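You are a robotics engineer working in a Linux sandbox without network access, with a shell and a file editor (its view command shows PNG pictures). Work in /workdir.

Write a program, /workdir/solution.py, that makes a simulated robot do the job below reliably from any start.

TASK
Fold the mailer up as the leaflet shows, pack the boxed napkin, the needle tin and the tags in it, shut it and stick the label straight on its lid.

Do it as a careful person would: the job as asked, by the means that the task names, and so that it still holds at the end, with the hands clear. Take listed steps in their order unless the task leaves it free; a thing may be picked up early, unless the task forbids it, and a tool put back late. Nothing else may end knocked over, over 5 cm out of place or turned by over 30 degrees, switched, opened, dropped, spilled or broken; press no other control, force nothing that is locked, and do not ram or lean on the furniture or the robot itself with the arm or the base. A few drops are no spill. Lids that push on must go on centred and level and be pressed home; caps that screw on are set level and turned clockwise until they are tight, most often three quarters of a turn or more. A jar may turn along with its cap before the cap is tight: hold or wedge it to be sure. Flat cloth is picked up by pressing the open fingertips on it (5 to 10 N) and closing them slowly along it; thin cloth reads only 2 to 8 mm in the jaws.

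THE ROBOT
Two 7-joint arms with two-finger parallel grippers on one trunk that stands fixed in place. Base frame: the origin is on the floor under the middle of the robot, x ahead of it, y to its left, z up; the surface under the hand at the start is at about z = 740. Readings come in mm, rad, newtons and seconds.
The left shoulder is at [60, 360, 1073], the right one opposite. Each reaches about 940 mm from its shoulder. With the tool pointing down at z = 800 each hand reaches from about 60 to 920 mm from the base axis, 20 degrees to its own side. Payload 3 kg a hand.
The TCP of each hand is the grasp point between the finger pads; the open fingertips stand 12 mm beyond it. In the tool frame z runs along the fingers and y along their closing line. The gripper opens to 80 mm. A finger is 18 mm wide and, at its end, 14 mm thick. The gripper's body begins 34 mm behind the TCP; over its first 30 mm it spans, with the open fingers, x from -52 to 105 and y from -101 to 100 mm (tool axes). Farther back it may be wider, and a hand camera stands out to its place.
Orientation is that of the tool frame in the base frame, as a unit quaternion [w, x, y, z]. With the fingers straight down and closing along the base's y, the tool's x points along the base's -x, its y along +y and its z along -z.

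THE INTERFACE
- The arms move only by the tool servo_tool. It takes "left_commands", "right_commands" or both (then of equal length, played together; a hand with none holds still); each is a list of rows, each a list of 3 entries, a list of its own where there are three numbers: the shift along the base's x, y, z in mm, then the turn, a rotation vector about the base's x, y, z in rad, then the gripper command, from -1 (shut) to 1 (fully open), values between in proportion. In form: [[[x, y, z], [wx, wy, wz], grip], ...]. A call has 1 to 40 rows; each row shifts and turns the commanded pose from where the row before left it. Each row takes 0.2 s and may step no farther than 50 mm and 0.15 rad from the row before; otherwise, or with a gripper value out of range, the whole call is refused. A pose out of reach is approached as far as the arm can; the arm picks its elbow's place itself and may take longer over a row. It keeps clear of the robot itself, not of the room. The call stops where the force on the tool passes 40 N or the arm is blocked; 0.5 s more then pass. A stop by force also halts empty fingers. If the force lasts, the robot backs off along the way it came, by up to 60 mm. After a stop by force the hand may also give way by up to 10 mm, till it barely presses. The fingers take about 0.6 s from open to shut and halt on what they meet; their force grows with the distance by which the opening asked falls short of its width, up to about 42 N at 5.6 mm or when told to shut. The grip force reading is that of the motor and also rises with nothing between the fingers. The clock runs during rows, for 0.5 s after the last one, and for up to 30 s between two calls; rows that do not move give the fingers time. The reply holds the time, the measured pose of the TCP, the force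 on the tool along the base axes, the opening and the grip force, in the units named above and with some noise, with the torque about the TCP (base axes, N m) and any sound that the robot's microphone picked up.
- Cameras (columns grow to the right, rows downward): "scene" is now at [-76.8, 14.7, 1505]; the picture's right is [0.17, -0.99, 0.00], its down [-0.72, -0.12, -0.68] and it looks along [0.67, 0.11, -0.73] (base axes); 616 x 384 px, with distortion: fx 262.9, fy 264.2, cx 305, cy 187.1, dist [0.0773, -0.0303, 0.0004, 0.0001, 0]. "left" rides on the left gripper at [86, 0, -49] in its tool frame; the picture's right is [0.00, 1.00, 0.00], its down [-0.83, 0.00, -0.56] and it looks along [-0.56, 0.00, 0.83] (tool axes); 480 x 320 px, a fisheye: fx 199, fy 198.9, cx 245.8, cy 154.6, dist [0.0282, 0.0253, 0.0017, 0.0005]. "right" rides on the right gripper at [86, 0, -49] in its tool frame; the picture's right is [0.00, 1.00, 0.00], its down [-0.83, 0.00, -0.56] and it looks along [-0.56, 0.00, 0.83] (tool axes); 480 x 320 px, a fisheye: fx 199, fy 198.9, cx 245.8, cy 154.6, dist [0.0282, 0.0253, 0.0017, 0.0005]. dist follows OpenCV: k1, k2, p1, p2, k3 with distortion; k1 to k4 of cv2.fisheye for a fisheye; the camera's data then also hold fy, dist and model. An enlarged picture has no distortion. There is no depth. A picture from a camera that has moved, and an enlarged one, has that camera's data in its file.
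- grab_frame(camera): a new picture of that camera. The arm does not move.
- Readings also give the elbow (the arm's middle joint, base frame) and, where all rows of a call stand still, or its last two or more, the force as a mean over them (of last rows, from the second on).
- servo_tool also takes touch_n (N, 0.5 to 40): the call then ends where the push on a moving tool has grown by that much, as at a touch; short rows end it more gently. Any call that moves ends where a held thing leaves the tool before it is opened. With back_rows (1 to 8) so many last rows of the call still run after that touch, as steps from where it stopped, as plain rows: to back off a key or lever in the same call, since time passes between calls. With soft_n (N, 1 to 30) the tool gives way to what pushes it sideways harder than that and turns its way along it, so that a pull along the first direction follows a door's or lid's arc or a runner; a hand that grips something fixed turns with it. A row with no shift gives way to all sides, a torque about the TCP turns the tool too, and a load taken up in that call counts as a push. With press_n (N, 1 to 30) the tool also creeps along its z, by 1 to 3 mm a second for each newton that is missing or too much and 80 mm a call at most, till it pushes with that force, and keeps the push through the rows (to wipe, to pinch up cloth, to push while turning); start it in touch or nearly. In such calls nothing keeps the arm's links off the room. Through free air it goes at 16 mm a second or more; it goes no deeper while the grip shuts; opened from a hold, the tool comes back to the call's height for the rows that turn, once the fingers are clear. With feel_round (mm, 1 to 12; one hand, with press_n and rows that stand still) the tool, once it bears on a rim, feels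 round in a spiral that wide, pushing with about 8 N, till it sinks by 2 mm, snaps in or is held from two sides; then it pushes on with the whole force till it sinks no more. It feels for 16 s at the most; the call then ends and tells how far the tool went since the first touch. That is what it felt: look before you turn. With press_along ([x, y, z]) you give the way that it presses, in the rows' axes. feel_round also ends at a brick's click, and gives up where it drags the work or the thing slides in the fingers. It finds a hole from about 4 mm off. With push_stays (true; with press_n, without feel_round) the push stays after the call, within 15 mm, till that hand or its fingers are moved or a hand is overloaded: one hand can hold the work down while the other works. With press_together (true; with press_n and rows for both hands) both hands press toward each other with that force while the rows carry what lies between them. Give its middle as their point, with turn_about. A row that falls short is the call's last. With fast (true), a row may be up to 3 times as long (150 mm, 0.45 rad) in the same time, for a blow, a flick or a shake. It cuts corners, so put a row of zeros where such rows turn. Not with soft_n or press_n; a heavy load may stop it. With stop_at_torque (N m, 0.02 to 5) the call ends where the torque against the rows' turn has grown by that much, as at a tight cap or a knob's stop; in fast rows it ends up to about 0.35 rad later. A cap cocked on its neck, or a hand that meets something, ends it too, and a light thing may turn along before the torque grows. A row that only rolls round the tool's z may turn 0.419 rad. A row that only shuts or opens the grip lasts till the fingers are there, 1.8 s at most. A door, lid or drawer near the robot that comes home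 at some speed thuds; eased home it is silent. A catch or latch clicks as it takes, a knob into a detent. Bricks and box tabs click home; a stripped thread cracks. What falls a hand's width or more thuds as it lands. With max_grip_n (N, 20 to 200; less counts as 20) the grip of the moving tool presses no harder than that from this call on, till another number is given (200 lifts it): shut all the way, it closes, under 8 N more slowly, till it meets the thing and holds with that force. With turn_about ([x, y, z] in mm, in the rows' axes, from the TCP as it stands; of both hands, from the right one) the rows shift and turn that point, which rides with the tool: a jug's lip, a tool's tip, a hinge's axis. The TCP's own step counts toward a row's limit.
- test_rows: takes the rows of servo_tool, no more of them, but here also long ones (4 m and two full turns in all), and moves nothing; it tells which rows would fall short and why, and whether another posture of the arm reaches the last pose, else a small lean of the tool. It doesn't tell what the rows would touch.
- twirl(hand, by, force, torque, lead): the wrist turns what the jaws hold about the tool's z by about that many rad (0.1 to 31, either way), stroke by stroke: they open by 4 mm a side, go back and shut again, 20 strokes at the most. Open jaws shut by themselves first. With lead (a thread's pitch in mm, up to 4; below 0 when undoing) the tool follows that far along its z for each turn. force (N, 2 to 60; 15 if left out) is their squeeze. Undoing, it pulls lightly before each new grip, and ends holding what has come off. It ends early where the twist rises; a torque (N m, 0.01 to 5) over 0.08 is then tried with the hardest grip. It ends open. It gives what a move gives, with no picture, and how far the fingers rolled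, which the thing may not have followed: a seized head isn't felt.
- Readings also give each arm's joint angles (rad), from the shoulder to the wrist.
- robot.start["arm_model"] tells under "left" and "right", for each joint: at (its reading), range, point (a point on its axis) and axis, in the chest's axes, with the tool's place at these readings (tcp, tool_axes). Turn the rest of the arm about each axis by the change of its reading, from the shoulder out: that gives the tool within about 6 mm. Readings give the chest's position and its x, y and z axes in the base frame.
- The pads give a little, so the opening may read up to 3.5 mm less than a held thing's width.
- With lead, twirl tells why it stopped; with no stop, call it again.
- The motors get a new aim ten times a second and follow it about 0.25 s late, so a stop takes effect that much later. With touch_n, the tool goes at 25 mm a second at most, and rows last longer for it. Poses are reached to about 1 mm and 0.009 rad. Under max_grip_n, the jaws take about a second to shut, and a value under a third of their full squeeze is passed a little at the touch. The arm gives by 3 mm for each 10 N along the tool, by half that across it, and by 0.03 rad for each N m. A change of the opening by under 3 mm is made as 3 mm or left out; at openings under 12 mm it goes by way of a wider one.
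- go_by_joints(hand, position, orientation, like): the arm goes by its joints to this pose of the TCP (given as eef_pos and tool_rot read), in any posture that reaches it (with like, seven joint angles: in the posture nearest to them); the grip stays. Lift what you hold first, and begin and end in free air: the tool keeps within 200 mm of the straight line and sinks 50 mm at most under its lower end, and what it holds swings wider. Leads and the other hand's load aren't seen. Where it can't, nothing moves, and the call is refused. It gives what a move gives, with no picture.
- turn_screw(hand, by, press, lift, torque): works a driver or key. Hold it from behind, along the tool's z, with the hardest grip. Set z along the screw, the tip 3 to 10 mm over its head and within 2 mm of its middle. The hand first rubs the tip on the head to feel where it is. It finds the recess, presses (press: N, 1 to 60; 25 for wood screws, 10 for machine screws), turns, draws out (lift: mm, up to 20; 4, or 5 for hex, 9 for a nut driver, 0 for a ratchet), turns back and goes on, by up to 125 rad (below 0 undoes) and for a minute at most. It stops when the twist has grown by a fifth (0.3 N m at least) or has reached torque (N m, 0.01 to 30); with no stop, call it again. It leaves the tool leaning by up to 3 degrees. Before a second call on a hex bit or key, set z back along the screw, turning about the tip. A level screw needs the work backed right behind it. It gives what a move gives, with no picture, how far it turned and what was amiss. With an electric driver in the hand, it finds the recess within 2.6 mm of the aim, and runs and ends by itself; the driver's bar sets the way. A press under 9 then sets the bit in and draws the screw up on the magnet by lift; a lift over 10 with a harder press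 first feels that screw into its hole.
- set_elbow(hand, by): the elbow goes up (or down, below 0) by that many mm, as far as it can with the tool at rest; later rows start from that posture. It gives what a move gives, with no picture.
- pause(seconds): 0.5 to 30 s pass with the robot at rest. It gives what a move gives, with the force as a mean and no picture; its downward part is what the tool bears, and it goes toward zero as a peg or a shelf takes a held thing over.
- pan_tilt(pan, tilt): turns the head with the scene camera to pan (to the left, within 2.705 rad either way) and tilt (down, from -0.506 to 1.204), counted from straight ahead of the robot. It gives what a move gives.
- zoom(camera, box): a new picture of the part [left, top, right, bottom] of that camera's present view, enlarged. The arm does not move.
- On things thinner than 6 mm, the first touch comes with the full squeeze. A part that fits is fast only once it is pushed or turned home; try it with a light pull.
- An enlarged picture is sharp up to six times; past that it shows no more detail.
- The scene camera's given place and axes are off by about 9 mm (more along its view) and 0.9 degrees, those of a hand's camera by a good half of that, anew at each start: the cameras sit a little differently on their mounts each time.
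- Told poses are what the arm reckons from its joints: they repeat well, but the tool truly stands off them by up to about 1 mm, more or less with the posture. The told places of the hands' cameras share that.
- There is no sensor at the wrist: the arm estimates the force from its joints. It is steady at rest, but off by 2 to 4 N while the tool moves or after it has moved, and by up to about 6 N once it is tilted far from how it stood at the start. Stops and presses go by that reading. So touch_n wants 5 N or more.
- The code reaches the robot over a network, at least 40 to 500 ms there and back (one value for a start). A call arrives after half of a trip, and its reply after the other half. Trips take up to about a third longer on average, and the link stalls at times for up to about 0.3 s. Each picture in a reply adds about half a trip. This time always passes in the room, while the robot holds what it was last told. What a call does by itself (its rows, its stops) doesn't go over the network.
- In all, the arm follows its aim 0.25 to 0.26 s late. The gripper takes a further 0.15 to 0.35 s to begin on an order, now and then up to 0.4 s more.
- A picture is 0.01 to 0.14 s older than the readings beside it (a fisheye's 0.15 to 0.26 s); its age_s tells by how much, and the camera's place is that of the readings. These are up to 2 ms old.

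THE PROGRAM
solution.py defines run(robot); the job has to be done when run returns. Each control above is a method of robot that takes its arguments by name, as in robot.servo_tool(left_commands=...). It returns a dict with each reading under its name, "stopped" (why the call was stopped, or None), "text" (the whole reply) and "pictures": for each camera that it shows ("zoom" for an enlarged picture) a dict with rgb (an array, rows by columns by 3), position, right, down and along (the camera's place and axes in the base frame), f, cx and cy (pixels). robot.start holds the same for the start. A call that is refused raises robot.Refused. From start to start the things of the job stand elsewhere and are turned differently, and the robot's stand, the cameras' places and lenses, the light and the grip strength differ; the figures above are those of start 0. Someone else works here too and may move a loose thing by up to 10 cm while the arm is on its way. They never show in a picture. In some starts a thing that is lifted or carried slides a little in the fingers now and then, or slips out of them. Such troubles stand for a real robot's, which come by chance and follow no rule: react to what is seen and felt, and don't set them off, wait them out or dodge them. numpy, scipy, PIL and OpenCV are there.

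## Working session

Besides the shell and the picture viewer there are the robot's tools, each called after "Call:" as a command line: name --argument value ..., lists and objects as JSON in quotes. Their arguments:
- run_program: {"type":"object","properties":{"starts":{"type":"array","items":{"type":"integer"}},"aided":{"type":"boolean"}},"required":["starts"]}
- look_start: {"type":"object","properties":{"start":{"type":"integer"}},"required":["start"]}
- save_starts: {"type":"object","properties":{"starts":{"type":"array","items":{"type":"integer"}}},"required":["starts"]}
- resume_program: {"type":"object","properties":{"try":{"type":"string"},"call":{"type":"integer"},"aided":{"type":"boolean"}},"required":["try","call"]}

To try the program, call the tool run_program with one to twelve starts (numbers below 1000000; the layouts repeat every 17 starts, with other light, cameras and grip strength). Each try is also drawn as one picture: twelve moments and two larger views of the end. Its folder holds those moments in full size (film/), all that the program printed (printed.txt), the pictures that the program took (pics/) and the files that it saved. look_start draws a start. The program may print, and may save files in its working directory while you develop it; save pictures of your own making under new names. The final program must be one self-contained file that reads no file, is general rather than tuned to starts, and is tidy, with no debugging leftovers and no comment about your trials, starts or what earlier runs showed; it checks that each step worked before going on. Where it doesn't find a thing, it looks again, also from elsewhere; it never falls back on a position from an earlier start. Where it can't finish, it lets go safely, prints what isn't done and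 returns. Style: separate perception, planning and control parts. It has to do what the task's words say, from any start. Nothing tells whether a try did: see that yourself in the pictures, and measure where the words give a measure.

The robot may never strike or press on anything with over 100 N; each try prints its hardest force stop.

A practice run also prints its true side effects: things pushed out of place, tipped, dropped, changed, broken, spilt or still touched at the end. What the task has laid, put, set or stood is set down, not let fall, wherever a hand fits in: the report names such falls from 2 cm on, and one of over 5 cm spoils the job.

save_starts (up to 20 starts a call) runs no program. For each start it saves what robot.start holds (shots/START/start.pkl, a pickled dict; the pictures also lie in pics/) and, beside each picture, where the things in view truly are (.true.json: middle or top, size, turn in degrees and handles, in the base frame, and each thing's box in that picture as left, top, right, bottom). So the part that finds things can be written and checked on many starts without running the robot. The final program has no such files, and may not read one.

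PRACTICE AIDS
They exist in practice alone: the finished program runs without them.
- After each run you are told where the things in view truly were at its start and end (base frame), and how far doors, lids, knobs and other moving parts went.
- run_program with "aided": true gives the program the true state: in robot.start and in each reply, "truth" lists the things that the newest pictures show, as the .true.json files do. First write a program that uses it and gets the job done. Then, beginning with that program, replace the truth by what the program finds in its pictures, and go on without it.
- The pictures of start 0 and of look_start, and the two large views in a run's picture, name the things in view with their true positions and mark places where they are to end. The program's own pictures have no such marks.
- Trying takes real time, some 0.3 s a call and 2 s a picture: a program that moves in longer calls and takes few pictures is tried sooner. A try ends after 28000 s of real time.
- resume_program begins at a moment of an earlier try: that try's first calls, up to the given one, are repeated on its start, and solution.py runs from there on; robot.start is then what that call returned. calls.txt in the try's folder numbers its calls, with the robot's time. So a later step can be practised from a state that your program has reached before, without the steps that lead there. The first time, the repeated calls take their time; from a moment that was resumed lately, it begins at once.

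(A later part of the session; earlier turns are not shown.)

Call:
resume_program --try "018_start14" --call 18 --aided true

```text
start 14: the program ran to its end; ended at 53 s after 8 calls; force stops 1, the hardest at 40 N; side effects: none; picture: runs/020_start14/film.png
truly, at the start (base frame, mm): mailer middle [555.0, 323.0, 741.0], turned -88.0 degrees; boxed napkin middle [770.0, -152.0, 754.0], turned 21.0 degrees; mailer inside top [559.0, 323.0, 743.0], turned -88.0 degrees; needle tin middle [750.0, -244.0, 754.0], turned 14.0 degrees; tags middle [841.0, -212.0, 754.0], turned 23.0 degrees; label middle [739.0, -62.0, 821.0], turned 19.0 degrees; label feeder middle [724.0, -19.0, 783.0], turned 19.0 degrees; mailer front wall middle [471.0, 320.0, 741.0], turned to -0.0 degrees (shut 90.0, open 0.0); order board middle [755.0, -110.0, 743.0], turned 19.0 degrees; mailer right front ear middle [477.0, 212.0, 741.0], turned to -0.0 degrees (shut 90.0, open 0.0); mailer right outer wall middle [560.0, 202.0, 741.0], turned to -0.0 degrees (shut 90.0, open 0.0); mailer left front ear middle [468.0, 427.0, 741.0], turned to -0.0 degrees (shut 90.0, open 0.0); mailer right wall top middle [561.0, 166.0, 741.0], turned to -0.0 degrees (shut 90.0, open 0.0); mailer right inner wall middle [562.0, 131.0, 741.0], turned to -0.0 degrees (shut 90.0, open 0.0); mailer left outer wall middle [550.0, 444.0, 741.0], turned to -0.0 degrees (shut 90.0, open 0.0); mailer back wall middle [639.0, 326.0, 741.0], turned to -0.0 degrees (shut 90.0, open 0.0)
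truly, at the end (base frame, mm): mailer middle [547.0, 129.0, 742.0], turned -79.0 degrees; mailer inside top [551.0, 129.0, 743.0], turned -79.0 degrees; label middle [749.0, -82.0, 821.0], turned 17.0 degrees; mailer front wall middle [474.0, 115.0, 764.0], turned to 45.1 degrees (shut 90.0, open 0.0); mailer right front ear middle [495.0, 9.0, 764.0], turned to 0.0 degrees (shut 90.0, open 0.0); mailer right outer wall middle [570.0, 10.0, 742.0], turned to 0.2 degrees (shut 90.0, open 0.0); mailer right wall top middle [577.0, -25.0, 742.0], turned to -0.2 degrees (shut 90.0, open 0.0); mailer left front ear middle [455.0, 220.0, 764.0], turned to 1.3 degrees (shut 90.0, open 0.0); mailer right inner wall middle [583.0, -60.0, 742.0], turned to -0.2 degrees (shut 90.0, open 0.0); mailer back wall middle [629.0, 145.0, 741.0], turned to 0.1 degrees (shut 90.0, open 0.0); mailer right back ear middle [648.0, 39.0, 742.0], turned to 0.7 degrees (shut 90.0, open 0.0); mailer left outer wall middle [524.0, 247.0, 742.0], turned to -0.0 degrees (shut 90.0, open 0.0); mailer left inner wall middle [510.0, 317.0, 742.0], turned to 0.5 degrees (shut 90.0, open 0.0); mailer left wall top middle [517.0, 283.0, 742.0], turned to 0.1 degrees (shut 90.0, open 0.0); mailer left back ear middle [607.0, 250.0, 742.0], turned to 0.8 degrees (shut 90.0, open 0.0); mailer lid middle [710.0, 160.0, 742.0], turned to 0.5 degrees (shut 90.0, open 0.0)
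truly, parts that move: mailer front wall turns from 90 (shut) to 0 (open) degrees: -0 at the start, -0 to 88.5 on the way, 45.1 at the end; mailer right front ear turns from 90 (shut) to 0 (open) degrees: -0 at the start, -0 to -0 on the way, 0 at the end; mailer right outer wall turns from 90 (shut) to 0 (open) degrees: -0 at the start, -0 to 0.7 on the way, 0.2 at the end; mailer left front ear turns from 90 (shut) to 0 (open) degrees: -0 at the start, -0 to 1.3 on the way, 1.3 at the end; mailer right wall top turns from 90 (shut) to 0 (open) degrees: -0 at the start, -0.2 to -0 on the way, -0.2 at the end; mailer right inner wall turns from 90 (shut) to 0 (open) degrees: -0 at the start, -0.2 to -0 on the way, -0.2 at the end; mailer left outer wall turns from 90 (shut) to 0 (open) degrees: -0 at the start, -0 to -0 on the way, -0 at the end; mailer back wall turns from 90 (shut) to 0 (open) degrees: -0 at the start, -0 to 0.1 on the way, 0.1 at the end
  look : F=38 lI=0 lW=1 lbe=1 lfe=1 rO=0 M[523. 126. 741.] yaw-79 tilt0
  snap : F=38 lI=0 lbe=1 lfe=1 rO=1 rbe=1 M[0.3 0.6 2. ] yaw-79 tilt0
t=52 max 88.5 rest 45.1 45.1
    ! ['stopped in row 3 (right hand): the force on the tool passed its limit at 40 N (the readings are from after the stop); the commanded pose is now the measured one']
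ABORT          t=53 | l tip[-251.7   26.3  195.8] lag[ 0.1 -1.1 -4.2] F[0.8 0.  0.2] w0.0/28 | r tip[ 43.9 -79.4  27.1] lag[0. 0. 0.] F[0.6 0.6 3.4] w52.8/1 | F=45 Lid=0 lI=0 lbe=1 lfe=1 rbe=1 M[-0.2  0.2  2. ] yaw-79 tilt0
  snap : F=45 Lid=0 lI=0 lbe=1 lfe=1 rbe=1 M[-0.2  0.2  2. ] yaw-79 tilt0
```

```bash
cd /workdir; echo ------; cat lib.py; echo ------; cat solution.py; ls runs
```

```text
------
import numpy as np, cv2, json, os
from scipy.spatial.transform import Rotation as Rot
np.set_printoptions(precision=1,suppress=True,linewidth=200)
rad=np.radians
def R_of(q): return Rot.from_quat([q[1],q[2],q[3],q[0]]).as_matrix()
def rx(d): return Rot.from_euler('x',d,degrees=True).as_matrix()
def ry(d): return Rot.from_euler('y',d,degrees=True).as_matrix()
def rz(d): return Rot.from_euler('z',d,degrees=True).as_matrix()
def project(c,P):
    d=np.asarray(P,float)-c['position']
    x,y,z=d@c['right'],d@c['down'],d@c['along']
    fy=c.get('fy',c['f'])
    if c.get('model')=='fisheye':
        r=np.hypot(x,y); th=np.arctan2(r,z); k=c['dist']
        td=th*(1+k[0]*th**2+k[1]*th**4+k[2]*th**6+k[3]*th**8); s=td/np.maximum(r,1e-9)
        a,b=x*s,y*s
    else:
        a,b=x/z,y/z
        if c.get('model')=='radial':
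            k1,k2,p1,p2,k3=c['dist']; r2=a*a+b*b; m=1+k1*r2+k2*r2**2+k3*r2**3
            a,b=a*m+2*p1*a*b+p2*(r2+2*a*a), b*m+p1*(r2+2*b*b)+2*p2*a*b
    return np.stack([c['f']*a+c['cx'],fy*b+c['cy']],-1)
def G(w): return w/40-1
# tool in mailer frame. spin 0: camera on the -Y side, fingers close along X.
DOWN=np.array([[0,-1,0],[-1,0,0],[0,0,-1.]])
def tool(spin=0,lx=0,ly=0):
    """lx: body leans toward +X, ly: toward +Y (deg)"""
    return rx(-ly)@ry(lx)@rz(spin)@DOWN
SHORT={'mailer front wall':'F','mailer back wall':'B','mailer lid':'Lid','mailer tuck flap':'Tuck'}
for s in ('left','right'):
    for a,b in (('outer wall','O'),('wall top','T'),('inner wall','I'),('front ear','fe'),('back ear','be'),('lid wing','W')):
        SHORT[f'mailer {s} {a}']=s[0]+b
PIV={'F':(0,-51.5),'B':(0,51.5),'Lid':(0,116.5),'Tuck':(0,216.4)}
for sg,k in ((-1,'l'),(1,'r')):
    for n,(x,y) in {'O':(88.2,0),'T':(153.4,0),'I':(160.2,0),'fe':(85,-84.7),'be':(85,84.7),'W':(76.8,165)}.items(): PIV[k+n]=(sg*x,y)
class Dev:
    def __init__(s,robot):
        s.r=robot; s.st=robot.start; s.T={}; s.cam={}
        s.cmd={}; s.grip={}
        s.note(s.st)
        for h in ('left','right'):
            s.cmd[h]=s.meas(h); w=s.st[h+'_grip_width']; s.grip[h]=1.0 if w>78 else (-1.0 if w<5 else G(w))
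        s.o=np.zeros(3); s.A=np.eye(3); s.n=0; s.strict=True
    def note(s,r):
        if 'left_eef_pos' in r: s.st=r
        for k,v in r.get('pictures',{}).items(): s.cam[k]=v
        s.fresh=[]
        for t in r.get('truth') or []: s.T[t['name']]=t; s.fresh.append(t['name'])
        return r
    def frame(s,c=None,yaw=None):
        if c is None:
            m=s.T['mailer']; c=m['centre']; yaw=m['yaw']
            src=[(0,0)];dst=[c[:2]]
            for n in s.fresh:
                k=SHORT.get(n)
                if k in PIV and (k in ('F','B','lO','rO') or all(abs(s.T[x].get('now',0))<1 for x in s.fresh)): src.append(PIV[k]); dst.append(s.T[n]['pivot'][:2])
            if len(src)>3:
                a=np.array(src,float)@[1,1j]; b=np.array(dst,float)@[1,1j]; q=np.sum(np.conj(a-a.mean())*(b-b.mean()))+np.exp(1j*rad(yaw))*3000; q/=abs(q)
                o=b.mean()-q*a.mean(); c=[o.real,o.imag]; yaw=np.degrees(np.angle(q))
            s.fr=(np.array(c),round(yaw,2))
        s.o=np.array([c[0],c[1],740.]); s.A=rz(yaw)
    def meas(s,h): return np.array(s.st[h+'_eef_pos'],float),R_of(s.st[h+'_tool_rot'])
    def W(s,p,R,off=(0,0,12)):
        """world TCP pose which puts the tool point off at p (mailer frame)"""
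        Rw=s.A@R; return s.o+s.A@np.asarray(p,float)-Rw@np.asarray(off,float),Rw
    def tip(s,h,off=(0,0,12)):
        p,R=s.meas(h); return s.A.T@(p+R@np.asarray(off,float)-s.o)
    def F(s,h): return s.A.T@np.array(s.st[h+'_ft_force'])
    def rows(s,h,wps,step,ang):
        out=[]; p,R=s.cmd[h]; g=s.grip[h]; segs=[]
        for w in wps:
            p1,R1=w[0],w[1]; g1=w[2] if len(w)>2 and w[2] is not None else g
            d=p1-p; v=Rot.from_matrix(R1@R.T).as_rotvec()
            segs.append((d,v,g,g1,int(max(np.linalg.norm(d)/step,np.linalg.norm(v)/ang)-1e-6)+1))
            p,R,g=p1,R1,g1
        return segs
    def go(s,left=None,right=None,step=40,ang=0.14,say=None,**kw):
        plan={h:s.rows(h,w if isinstance(w,list) else [w],step,ang) for h,w in (('left',left),('right',right)) if w is not None}
        nseg=max(len(v) for v in plan.values()); rows={h:[] for h in plan}
        for i in range(nseg):
            n=max(v[i][4] for v in plan.values() if i<len(v))
            for h,v in plan.items():
                if i<len(v):
                    d,w,g0,g1,_=v[i]
                    rows[h]+=[[list(d/n),list(w/n),float(g0+(g1-g0)*(k+1)/n)] for k in range(n)]
                else: rows[h]+=[[[0,0,0],[0,0,0],v[-1][3]]]*n
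        N=len(next(iter(rows.values())))
        for i in range(0,N,40):
            r=s.note(s.r.servo_tool(**{h+'_commands':v[i:i+40] for h,v in rows.items()},**kw)); s.n+=1
            for h,v in rows.items():
                p,R=s.cmd[h]
                for d,w,g in v[i:i+40]: p=p+d; R=Rot.from_rotvec(w).as_matrix()@R
                s.cmd[h]=(p,R); s.grip[h]=g
            extra=[l for l in r['text'].split('\n') if not l.startswith(('time','left_','right_','chest','head pan','left joints allow','right joints allow','stops so far'))]
            if extra: print('    !',extra)
            if r['stopped'] or 'press_n' in kw or 'out of reach' in r['text']:
                for h in rows: s.cmd[h]=s.meas(h)
            if r['stopped']: break
        if say is not None: s.show(say,list(plan))
        if s.strict and ((r['stopped'] and 'touch_n' not in kw) or 'out of reach' in r['text']):
            s.show('ABORT'); s.snap(); raise SystemExit
        return r
    def show(s,say='',hands=('left','right')):
        t=f"{say:14s} t={s.st['time']:.0f}"
        for h in hands: t+=f" | {h[0]} tip{s.tip(h)} lag{s.A.T@(s.meas(h)[0]-s.cmd[h][0])} F{s.F(h)} w{s.st[h+'_grip_width']:.1f}/{s.st[h+'_finger_force']:.0f}"
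        print(t,'|',s.angles())
    def angles(s):
        t=' '.join(f"{SHORT[n]}={s.T[n]['now']:.0f}" for n in sorted(s.fresh,key=lambda n:SHORT.get(n,'')) if n in SHORT and abs(s.T[n]['now'])>0.4)
        if 'mailer' in s.fresh:
            m=s.T['mailer']; t+=f" M{s.A.T@(np.array(m['centre'])-s.o)} yaw{m['yaw']:.0f} tilt{m['tilt']}"
        return t
    def snap(s,say='',at=(0,0,30),r=170,cam='scene'):
        if cam not in s.cam or cam!='scene': s.note(s.r.grab_frame(camera=cam))
        c=s.cam[cam]; P=s.o+s.A@np.asarray(at,float); u=project(c,P); k=c['f']*r/np.linalg.norm(P-c['position'])
        H,W=c['rgb'].shape[:2]; kx=k*(1.6 if cam=='scene' else 1)
        box=[int(max(0,u[0]-kx)),int(max(0,u[1]-k)),int(min(W,u[0]+kx)),int(min(H,u[1]+k))]
        s.note(s.r.zoom(camera=cam,box=box)); print(f'  snap {say}:',s.angles())
    def look(s,cam,say=''):
        s.note(s.r.grab_frame(camera=cam)); print(f'  look {say}:',s.angles())
    def pause(s,t,say=None):
        s.note(s.r.pause(seconds=t))
        if say is not None: s.show(say)
------
import sys; sys.path.insert(0,'/workdir')
from lib import *
def run(robot):
    try: go(Dev(robot))
    except SystemExit: pass
def go(d):
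    d.look('scene')
    d.frame()
    RL=tool(-90,-35,0)
    d.go(left=[d.W([-60,10,30],RL),d.W([-250,50,200],RL)])
    X=44
    def wall(a,s=45,dn=0,ds=0):
        R=tool(90,0,a-90); c,sn=np.cos(rad(a)),np.sin(rad(a)); s=s+ds
        return d.W([X,-51.5-s*c-dn*sn,1.5+s*sn-dn*c],R,off=(0,0,0))
    d.snap()
    a0=40
    F=lambda: d.T['mailer front wall']['now']
    for A,hold in ((90,0),(90,0),(90,0),(90,0),(90,20),(90,30),(90,60),(120,0),(120,30),(40,0),(40,20),(90,0)):
        d.go(right=[wall(a) for a in np.linspace(a0,A,6)[1:]])
        m=F()
        while hold>0: d.pause(min(hold,30)); hold-=30
        d.go(right=[wall(A)+(G(25),),wall(max(45,A*0.62),50)+(1,)],ang=0.08)
        r=F(); d.pause(1); print(f"t={d.st['time']:.0f} max {m} rest {r} {F()}")
        a0=max(40,F()); d.frame()
        d.go(right=[wall(a0)+(G(30),),wall(a0)+(-1,)])
        d.pause(0.5)
002_start7
003_start7
004_start10
005_start10
006_start10
007_start10
008_start10
009_start10
010_start10
011_start10
012_start13
013_start13
014_start13
015_start14
016_start14
017_start14
018_start14
019_start14
020_start14
```

View /workdir/start0/pics/000_scene.png

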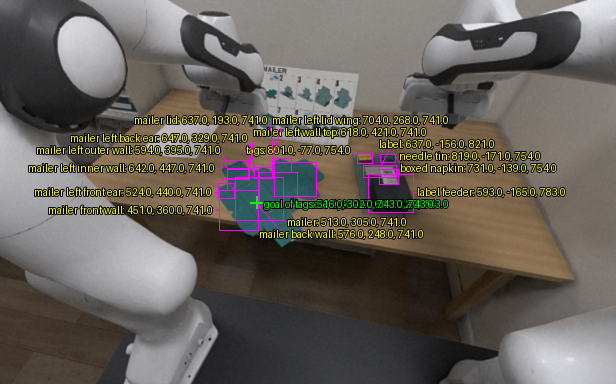

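```bash
cd /workdir; ls runs/020_start14 runs/020_start14/pics runs/020_start14/film runs/019_start14/pics; cat runs/020_start14/printed.txt | cut -c1-250; cat shots/14/pics/000_scene.true.json | head -c 5000
```

```text
runs/019_start14/pics:
028_scene.json
028_scene.png
030_zoom.json
030_zoom.png
078_zoom.json
078_zoom.png

runs/020_start14:
calls.txt
film
film.png
pics
printed.txt
solution.py

runs/020_start14/film:
00_39s.png
01_39s.png
02_41s.png
03_41s.png
04_41s.png
05_46s.png
06_46s.png
07_52s.png
08_52s.png
09_52s.png
10_53s.png
11_53s.png

runs/020_start14/pics:
028_scene.json
028_scene.png
030_zoom.json
030_zoom.png
037_zoom.json
037_zoom.png
  look : F=38 lI=0 lW=1 lbe=1 lfe=1 rO=0 M[523. 126. 741.] yaw-79 tilt0
  snap : F=38 lI=0 lbe=1 lfe=1 rO=1 rbe=1 M[0.3 0.6 2. ] yaw-79 tilt0
t=52 max 88.5 rest 45.1 45.1
    ! ['stopped in row 3 (right hand): the force on the tool passed its limit at 40 N (the readings are from after the stop); the commanded pose is now the measured one']
ABORT          t=53 | l tip[-251.7   26.3  195.8] lag[ 0.1 -1.1 -4.2] F[0.8 0.  0.2] w0.0/28 | r tip[ 43.9 -79.4  27.1] lag[0. 0. 0.] F[0.6 0.6 3.4] w52.8/1 | F=45 Lid=0 lI=0 lbe=1 lfe=1 rbe=1 M[-0.2  0.2  2. ] yaw-79 tilt0
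  snap : F=45 Lid=0 lI=0 lbe=1 lfe=1 rbe=1 M[-0.2  0.2  2. ] yaw-79 tilt0
{"time_s": 0.0, "things": [{"name": "mailer", "centre": [555.0, 323.0, 741.0], "size": [176.0, 103.0, 3.0], "yaw": -88.0, "tilt": 0, "foot_top_z": [740.0, 743.0], "box": [230, 188, 280, 211]}, {"name": "boxed napkin", "centre": [770.0, -152.0, 754.0], "size": [120.0, 50.0, 16.0], "yaw": 21.0, "tilt": 0, "foot_top_z": [746.0, 762.0], "box": [367, 161, 388, 183]}, {"name": "mailer inside", "top": [559.0, 323.0, 743.0], "size": [132.0, 76.0], "yaw": -88.0}, {"name": "needle tin", "centre": [750.0, -244.0, 754.0], "size": [55.0, 33.0, 16.0], "yaw": 14.0, "tilt": 0, "foot_top_z": [746.0, 762.0], "box": [392, 171, 405, 182]}, {"name": "tags", "centre": [841.0, -212.0, 754.0], "size": [55.0, 38.0, 16.0], "yaw": 23.0, "tilt": 0, "foot_top_z": [746.0, 762.0], "box": [382, 157, 397, 168]}, {"name": "label", "centre": [739.0, -62.0, 821.0], "size": [50.0, 75.0, 0.0], "yaw": 19.0, "tilt": 0, "foot_top_z": [820.0, 822.0], "box": [346, 157, 367, 168]}, {"name": "label feeder", "centre": [724.0, -19.0, 783.0], "size": [120.0, 118.0, 75.0], "yaw": 19.0, "tilt": 0, "foot_top_z": [746.0, 821.0], "box": [327, 153, 363, 189]}, {"name": "mailer front wall", "centre": [471.0, 320.0, 741.0], "moves": "turns", "axis": [-0.04, 1.0, 0.0], "pivot": [504.0, 321.0, 741.0], "now": -0.0, "shut_open": [90.0, 0.0], "box": [226, 207, 275, 225]}, {"name": "order board", "centre": [755.0, -110.0, 743.0], "size": [190.0, 320.0, 6.0], "yaw": 19.0, "tilt": 0, "foot_top_z": [740.0, 746.0], "box": [324, 156, 411, 197]}, {"name": "mailer right front ear", "centre": [477.0, 212.0, 741.0], "handles": [[481.0, 195.0, 741.0]], "moves": "turns", "axis": [-1.0, -0.04, 0.0], "pivot": [474.0, 235.0, 741.0], "now": -0.0, "shut_open": [90.0, 0.0], "box":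 [271, 212, 286, 225]}, {"name": "mailer right outer wall", "centre": [560.0, 202.0, 741.0], "moves": "turns", "axis": [-1.0, -0.04, 0.0], "pivot": [558.0, 235.0, 741.0], "now": -0.0, "shut_open": [90.0, 0.0], "box": [276, 191, 296, 213]}, {"name": "mailer left front ear", "centre": [468.0, 427.0, 741.0], "handles": [[471.0, 444.0, 741.0]], "moves": "turns", "axis": [1.0, 0.04, 0.0], "pivot": [467.0, 404.0, 741.0], "now": -0.0, "shut_open": [90.0, 0.0], "box": [215, 207, 231, 221]}, {"name": "mailer right wall top", "centre": [561.0, 166.0, 741.0], "moves": "turns", "axis": [-1.0, -0.04, 0.0], "pivot": [561.0, 170.0, 741.0], "now": -0.0, "shut_open": [90.0, 0.0], "box": [292, 193, 297, 212]}, {"name": "mailer right inner wall", "centre": [562.0, 131.0, 741.0], "handles": [[563.0, 107.0, 741.0]], "moves": "turns", "axis": [-1.0, -0.04, 0.0], "pivot": [561.0, 163.0, 741.0], "now": -0.0, "shut_open": [90.0, 0.0], "box": [294, 193, 312, 213]}, {"name": "mailer left outer wall", "centre": [550.0, 444.0, 741.0], "moves": "turns", "axis": [1.0, 0.04, 0.0], "pivot": [552.0, 411.0, 741.0], "now": -0.0, "shut_open": [90.0, 0.0], "box": [213, 186, 238, 208]}, {"name": "mailer back wall", "centre": [639.0, 326.0, 741.0], "moves": "turns", "axis": [0.04, -1.0, 0.0], "pivot": [606.0, 325.0, 741.0], "now": -0.0, "shut_open": [90.0, 0.0], "box": [239, 177, 282, 191]}]}
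```

View /workdir/runs/019_start14/film.png

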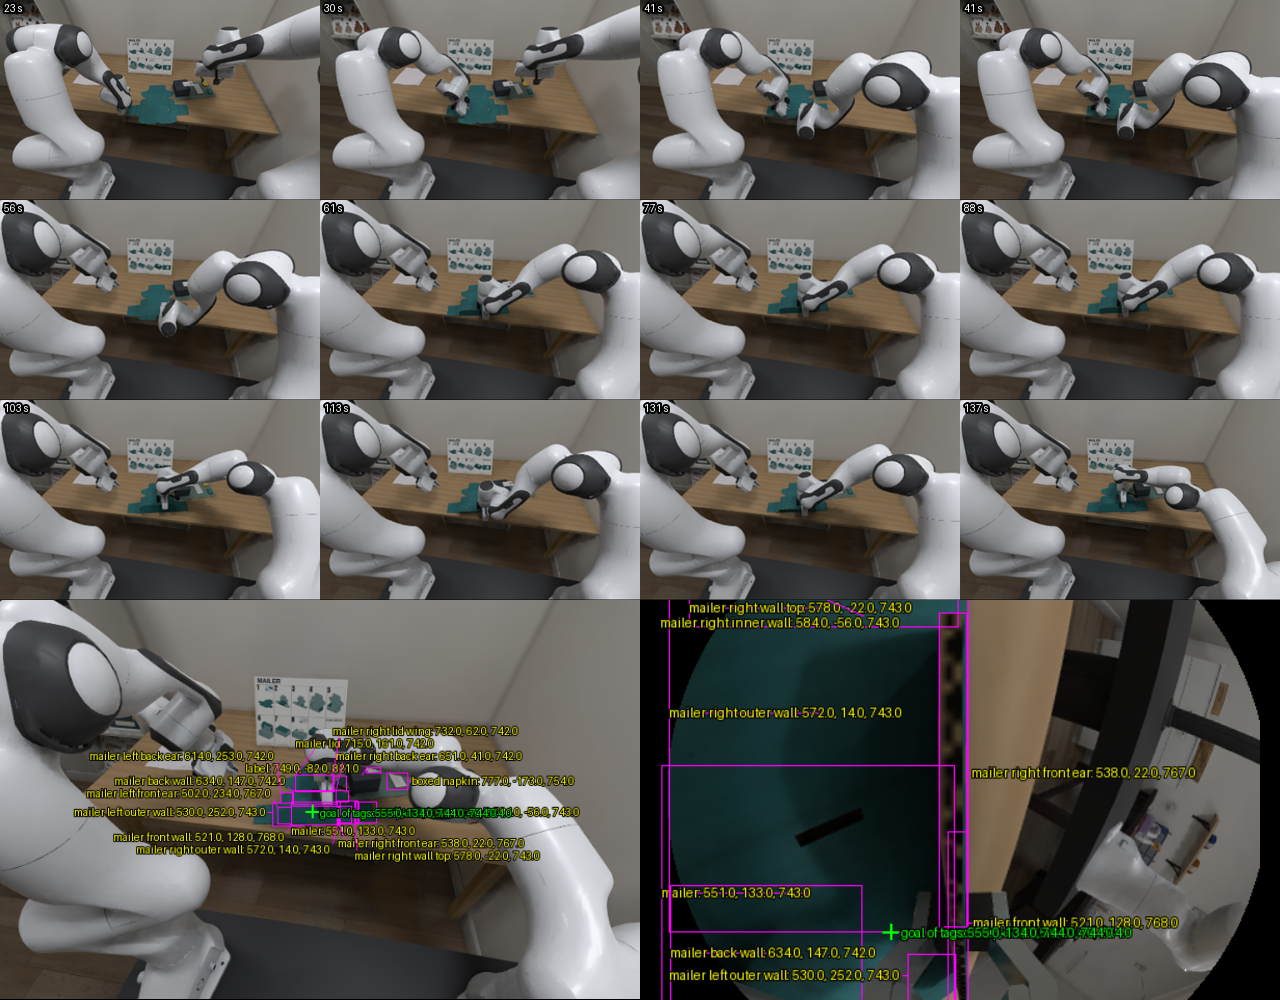

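```bash
cd /workdir; for r in 011_start10 013_start13; do echo == $r; sed -n '6,60p' runs/$r/solution.py; cut -c1-220 runs/$r/printed.txt | head -40; done
```

```text
== 011_start10
    d.go(left=[d.W([-30,0,60],RL)+(G(64),),d.W([-30,0,10],RL)],say='above base')
    d.go(left=d.W([-30,0,0],RL),step=2,say='touch base')
    d.frame([368,136],-90)
    d.go(left=d.W([-30,0,0],RL),step=10,say='drag')
    d.go(left=d.W([-30,0,20],RL),step=10,say='up')
    d.frame()
    RL=tool(-90,-25,0)
    d.go(left=d.W([-50,0,12],RL),say='above')
    d.go(left=d.W([-50,0,-1],RL),step=2,say='hold')
    X=50
    RR=tool(0,0,-30)
    d.go(right=[d.W([X+30,-145,200],RR)+(-1,),d.W([X,-145,20],RR),d.W([X,-135,-25],RR)],say='right above')
    d.snap()
    d.go(right=d.W([X,-105,-25],RR),step=5,say='under')
    d.go(right=d.W([X,-100,0],RR),step=5,say='lift')
    d.go(right=d.W([X,-95,10],RR),step=5,say='lift')
    d.snap()
    RR=tool(0,0,-20)
    def Q(a,h=40): return [X,-51.5-8-(h-1.5)/np.tan(rad(a))-1.5/np.sin(rad(a)),h]
    d.go(right=d.W(Q(45,25),RR),step=5,say='q45')
    d.go(right=d.W([X,-130,-5],RR),step=8,say='off')
    d.go(right=d.W(Q(30,10),RR),step=8,say='q30')
    for a in (60,75,90):
        d.go(right=d.W(Q(a,30),RR),step=5,say=f'q{a}')
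    d.pause(1,'F')
    d.go(right=d.W([X,-120,15],RR),step=8,say=f'off')
    d.pause(3,'wait')
    d.snap()
    for A in (110,130):
        d.go(right=[d.W(Q(45,25),RR),d.W(Q(90,40),RR),d.W(Q(A,40),RR)],step=8,say=f'q{A}')
        d.pause(1,'F')
        d.go(right=d.W([X,-120,25],RR),step=8,say=f'off')
        d.pause(3,'wait')
    d.pause(20,'wait')
    d.snap()
  frame [453.1 136. ] -85.68
above base     t=3 | l tip[-30.7   0.2   9.9] lag[-0.7  0.2 -0.1] F[ 0.5 -0.7  1.1] w65.5/0 |  M[ 0.  -0.1  1. ] yaw-86 tilt0
touch base     t=5 | l tip[-30.    0.6   3.2] lag[0.  0.6 3.2] F[-0.3 -3.2  8.6] w65.3/0 |  M[ 0.  -0.1  1. ] yaw-86 tilt0
drag           t=7 | l tip[-30.3   1.1   3.4] lag[-0.4  1.1  3.4] F[-1.3  1.9  8.9] w65.3/0 |  M[ 0. 43.  1.] yaw-84 tilt0
up             t=8 | l tip[-30.4  -0.1  19.1] lag[-0.5 -0.1 -0.9] F[ 0.3 -0.9 -0.9] w65.5/0 |  M[ 0. 43.  2.] yaw-84 tilt0
  frame [410.8 136.1] -84.38
above          t=9 | l tip[-48.9   0.4  12. ] lag[1.1 0.4 0. ] F[ 1.1 -1.5  0.8] w65.5/0 |  M[0.1 0.2 2. ] yaw-84 tilt0
hold           t=11 | l tip[-50.4   0.3   6.5] lag[-0.4  0.3  7.5] F[ 0.5 -5.5 27.1] w65.5/0 |  M[0.1 0.2 1. ] yaw-84 tilt0
    ! ["right hand out of reach, approached as far as the arm can: row 19 (row 19: the arm would meet the robot's body; short by 23.0 mm and 0.0 rad)"]
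right above    t=16 | r tip[  51.  -142.    -1.5] lag[0. 0. 0.] F[-1.9 -1.4  2.7] w0.0/16 |  M[0.1 0.2 1. ] yaw-84 tilt0
  snap :  M[0.1 0.2 1. ] yaw-84 tilt0
    ! ["right hand out of reach, approached as far as the arm can: row 1 (row 1: the arm would meet the robot's body; short by 4.0 mm and 0.0 rad)"]
under          t=16 | r tip[  50.8 -140.8   -2.2] lag[0. 0. 0.] F[-1.4 -1.7  3. ] w0.0/16 |  M[0.1 0.2 1. ] yaw-84 tilt0
    ! ['stopped in row 8 (left hand): the force on the tool passed its limit at 40 N (the readings are from after the stop); the commanded pose is now the measured one']
lift           t=18 | r tip[  50.4 -120.4    0.1] lag[0. 0. 0.] F[-2.8 -0.6  1.9] w0.0/16 | F=1 M[-1.5  4.4  1. ] yaw-83 tilt0
lift           t=20 | r tip[ 49.5 -94.5   8.8] lag[-0.5  0.5 -1.2] F[ 0.7 -1.1  0.1] w0.0/16 |  M[-3.2  7.6  1. ] yaw-82 tilt0
  snap :  M[-3.2  7.6  1. ] yaw-82 tilt0
q45            t=22 | r tip[ 49.4 -85.1  24.3] lag[-0.5 -0.  -0.8] F[-1.  -0.7  0. ] w0.0/16 |  M[-3.2  7.6  1. ] yaw-82 tilt0
off            t=24 | r tip[  49.6 -130.6   -6.3] lag[-0.3 -0.7 -1.4] F[-0.4 -0.5  1.2] w0.0/16 |  M[-3.2  7.6  1. ] yaw-82 tilt0
    ! ['stopped in row 4 (right hand): the force on the tool passed its limit at 54 N (the readings are from after the stop); the commanded pose is now the measured one']
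q30            t=25 | r tip[  48.3 -127.7   -4.5] lag[0. 0. 0.] F[-2.4 -5.8 -0.6] w0.0/0 |  M[-3.1  8.6  1. ] yaw-82 tilt0
    ! ['stopped in row 5 (right hand): the force on the tool passed its limit at 44 N (the readings are from after the stop); the commanded pose is now the measured one']
q60            t=26 | r tip[  48.5 -128.    -4.6] lag[0. 0. 0.] F[-0.8 -5.1 -2.2] w0.0/0 |  M[-3.1  8.6  1. ] yaw-82 tilt0
    ! ['stopped in row 5 (right hand): the force on the tool passed its limit at 45 N (the readings are from after the stop); the commanded pose is now the measured one']
q75            t=28 | r tip[  48.7 -128.1   -4.8] lag[0. 0. 0.] F[-2.8 -6.6 -2.6] w0.0/0 |  M[-3.1  8.6  1. ] yaw-82 tilt0
    ! ['stopped in row 5 (right hand): the force on the tool passed its limit at 52 N (the readings are from after the stop); the commanded pose is now the measured one']
q90            t=29 | r tip[  49.  -128.3   -4.7] lag[0. 0. 0.] F[-0.8 -7.9 -2. ] w0.0/0 |  M[-2.1  8.5  1. ] yaw-82 tilt0
F              t=31 | l tip[-51.8   2.    7.2] lag[-1.7  2.   8.2] F[ 2.1 -1.3  2.3] w65.3/0 | r tip[  49.  -128.4   -4.8] lag[-0.  -0.1 -0.1] F[-1.1 -7.1 -2.2] w0.0/0 |  M[-2.1  8.5  1. ] yaw-82 tilt0
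off            t=32 | r tip[  49.6 -119.2   15.4] lag[-0.4  0.8  0.4] F[-1.2 -2.2 -0.2] w0.0/0 |  M[-2.1  8.5  1. ] yaw-82 tilt0
wait           t=36 | l tip[-51.8   2.1   7.2] lag[-1.7  2.1  8.2] F[ 1.7 -1.6  2.4] w65.5/0 | r tip[  49.7 -119.3   15.1] lag[-0.3  0.6  0.1] F[-0.1 -2.2  0. ] w0.0/0 |  M[-2.1  8.5  1. ] yaw-82 tilt0
  snap :  M[-2.1  8.5  1. ] yaw-82 tilt0
q110           t=38 | r tip[ 49.5 -46.4  40.2] lag[-0.5  0.6  0.2] F[-0.5 -2.9  1.6] w0.0/0 |  M[-2.1  8.5  1. ] yaw-82 tilt0
F              t=40 | l tip[-51.8   2.1   7.2] lag[-1.7  2.1  8.2] F[ 1.8 -1.7  2.3] w65.5/0 | r tip[ 49.6 -46.4  40.3] lag[-0.4  0.6  0.3] F[-1.1 -2.9  1.6] w0.0/0 |  M[-2.1  8.5  1. ] yaw-82 tilt0
off            t=42 | r tip[  49.5 -119.9   25.2] lag[-0.5  0.1  0.1] F[-3.1  0.4  1.9] w0.0/0 |  M[-2.1  8.5  1. ] yaw-82 tilt0
wait           t=46 | l tip[-51.8   2.1   7.2] lag[-1.7  2.1  8.2] F[ 1.8 -1.6  2.4] w65.5/0 | r tip[  49.7 -119.7   25.2] lag[-0.3  0.2  0.2] F[-2.8  0.6  2. ] w0.0/0 |  M[-2.1  8.5  1. ] yaw-82 tilt0
q130           t=49 | r tip[ 49.4 -28.9  40.1] lag[-0.6  0.2  0.1] F[ 0.6 -2.6  1.5] w0.0/0 |  M[-2.1  8.5  1. ] yaw-82 tilt0
F              t=51 | l tip[-51.8   2.1   7.2] lag[-1.7  2.1  8.2] F[ 1.9 -1.8  2.3] w65.5/0 | r tip[ 49.5 -29.   40.2] lag[-0.5  0.1  0.2] F[ 0.4 -2.7  1.6] w0.0/0 |  M[-2.1  8.5  1. ] yaw-82 tilt0
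off            t=54 | r tip[  49.2 -119.    26. ] lag[-0.9  0.9  0.9] F[-1.7  0.7  1.6] w0.0/0 |  M[-2.1  8.5  1. ] yaw-82 tilt0
wait           t=57 | l tip[-51.8   2.1   7.2] lag[-1.7  2.1  8.2] F[ 1.7 -1.7  2.3] w65.5/0 | r tip[  49.  -119.2   25.9] lag[-1.   0.7  0.9] F[-2.   0.2  1.5] w0.0/0 |  M[-2.1  8.5  1. ] yaw-82 tilt0
wait           t=78 | l tip[-51.8   2.1   7.2] lag[-1.7  2.1  8.2] F[ 1.8 -1.7  2.2] w65.5/0 | r tip[  49.  -119.2   25.9] lag[-1.   0.7  0.9] F[-2.1  0.4  1.5] w0.0/0 |  M[-2.1  8.5  1. ] yaw-82 tilt0
== 013_start13
def go(d):
    d.frame()
    X=25
    RL=tool(0,-10,35)
    d.go(left=[d.W([X-5,25,100],RL)+(-1,),d.W([X-5,25,20],RL)],say='above base')
    d.go(left=d.W([X-5,25,0],RL),step=2,say='touch base')
    RR=tool(0,0,0)
    d.go(right=[d.W([X+100,-135,200],RR)+(-1,),d.W([X+60,-135,40],RR),d.W([X,-130,20],RR)],say='right above')
    d.go(right=d.W([X,-130,0.8],RR),step=3,say='touch table')
    d.look('right')
    for y in (-125,-122,-120):
        d.go(right=d.W([X,y,0.8],RR),step=2,say=f'y{y}')
    r=65-4.5
    def P(a,r): return [X,-51.5-8-r*np.cos(rad(a)),0.8+r*np.sin(rad(a))]
    for a in (3,6,10,15,20,30,40,50,60):
        d.go(right=d.W(P(a,r),RR),step=2,say=f'a{a}')
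    d.snap()
    RR=tool(0,0,-10)
    def Q(a,h=40): return [X,-51.5-8-(h-1.5)/np.tan(rad(a))-1.5/np.sin(rad(a)),h]
    for a in (60,75,90):
        d.go(right=d.W(Q(a,35),RR),step=5,say=f'q{a}')
    d.pause(1,'F')
    d.go(right=d.W([X,-130,10],RR),step=8,say=f'off')
    d.pause(3,'wait')
    d.snap()
  frame [555.6 214.6] -70.42
above base     t=2 | l tip[20.  25.2 20. ] lag[0.1 0.2 0. ] F[ 3.  -5.   0.2] w0.0/25 |  M[-0.2  0.5  1. ] yaw-70 tilt0
touch base     t=5 | l tip[19.8 25.   8.1] lag[-0.1  0.   8.1] F[ -2.7 -10.3  22.2] w0.0/26 |  M[0.7 0.2 1. ] yaw-70 tilt0
right above    t=10 | r tip[  25.8 -131.    19.6] lag[ 0.7 -0.9 -0.4] F[-1.9  0.9  0.4] w0.0/25 |  M[0.7 0.2 1. ] yaw-70 tilt0
touch table    t=12 | r tip[  25.3 -130.4    1. ] lag[ 0.3 -0.4  0.2] F[-0.6  0.1  1.8] w0.0/26 |  M[0.7 0.2 1. ] yaw-70 tilt0
  look :  M[0.7 0.2 1. ] yaw-70 tilt0
y-125          t=14 | r tip[  25.1 -125.6    0.8] lag[ 0.1 -0.6  0. ] F[-0.8  0.5  1.6] w0.0/25 |  M[0.7 0.2 1. ] yaw-70 tilt0
y-122          t=15 | r tip[  24.8 -124.1    1.1] lag[-0.2 -2.   0.3] F[-0.7 -3.7  2.2] w0.0/25 |  M[0.5 2.4 1. ] yaw-71 tilt0
y-120          t=16 | r tip[  24.7 -122.3    1. ] lag[-0.3 -2.3  0.2] F[-0.3 -6.4  2.8] w0.0/25 |  M[0.8 3.4 1. ] yaw-71 tilt0
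a3             t=18 | r tip[  24.6 -122.1    2.9] lag[-0.3 -2.2 -1.1] F[-1.1 -4.3  1.2] w0.0/25 | F=2 M[0.8 3.4 1. ] yaw-71 tilt0
a6             t=19 | r tip[  24.4 -122.     6.3] lag[-0.5 -2.3 -0.8] F[-1.3 -3.4  1. ] w0.0/25 | F=4 M[0.8 3.4 1. ] yaw-71 tilt0
a10            t=21 | r tip[  24.7 -121.6    9.9] lag[-0.3 -2.5 -1.4] F[-2.  -5.3  0.7] w0.0/25 | F=7 M[0.8 3.4 1. ] yaw-71 tilt0
a15            t=22 | r tip[  25.5 -117.9   17. ] lag[0.5 0.  0.5] F[-1.5  0.5  1.7] w0.0/25 |  M[0.8 3.4 1. ] yaw-71 tilt0
a20            t=24 | r tip[  25.2 -117.    21.4] lag[ 0.2 -0.6 -0.1] F[-0.7  0.6  1.3] w0.0/25 |  M[0.8 3.4 1. ] yaw-71 tilt0
a30            t=26 | r tip[  25.7 -112.1   31.3] lag[ 0.8 -0.2  0.2] F[-2.   1.3  0.6] w0.0/25 |  M[0.8 3.4 1. ] yaw-71 tilt0
a40            t=28 | r tip[  26.1 -106.6   39.8] lag[ 1.1 -0.7  0.1] F[-1.8  0.6  0.4] w0.0/26 |  M[0.8 3.4 1. ] yaw-71 tilt0
a50            t=30 | r tip[ 25.6 -98.8  46.8] lag[ 0.6 -0.5 -0.3] F[-0.7  0.1  0.1] w0.0/25 |  M[0.8 3.4 1. ] yaw-71 tilt0
a60            t=32 | r tip[ 25.2 -89.7  52.7] lag[ 0.2  0.1 -0.5] F[-0.8 -0.6  0.7] w0.0/25 |  M[0.8 3.4 1. ] yaw-71 tilt0
  snap :  M[0.8 3.4 1. ] yaw-71 tilt0
q60            t=34 | r tip[ 25.6 -80.5  34.4] lag[ 0.5  0.1 -0.6] F[-1.9  1.3  1.1] w0.0/25 |  M[0.8 3.4 1. ] yaw-71 tilt0
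q75            t=36 | r tip[ 25.7 -70.   34.7] lag[ 0.6 -0.  -0.3] F[-1.1  0.7  0.8] w0.0/25 |  M[0.8 3.4 1. ] yaw-71 tilt0
q90            t=37 | r tip[ 25.7 -61.5  34.9] lag[ 0.6 -0.4 -0.1] F[-1.1  0.1  0.4] w0.0/25 |  M[0.8 3.4 1. ] yaw-71 tilt0
F              t=39 | l tip[20.8 28.5  8.1] lag[0.8 3.4 8.1] F[-1.  -3.6 18.5] w0.0/24 | r tip[ 25.7 -61.4  34.9] lag[ 0.6 -0.4 -0.1] F[-1.1  0.3  0.6] w0.0/25 |  M[0.8 3.4 1. ] yaw-71 tilt0
off            t=42 | r tip[  25.4 -129.8    9.6] lag[ 0.3  0.2 -0.4] F[-1.   0.9  0.2] w0.0/25 |  M[0.8 3.4 1. ] yaw-71 tilt0
wait           t=46 | l tip[20.8 28.5  8.1] lag[0.8 3.4 8.1] F[-0.9 -3.6 18.5] w0.0/25 | r tip[  25.2 -129.8    9.5] lag[ 0.2  0.2 -0.5] F[-1.   1.   0.1] w0.0/25 |  M[0.8 3.4 1. ] yaw-71 tilt0
  snap :  M[0.8 3.4 1. ] yaw-71 tilt0
```

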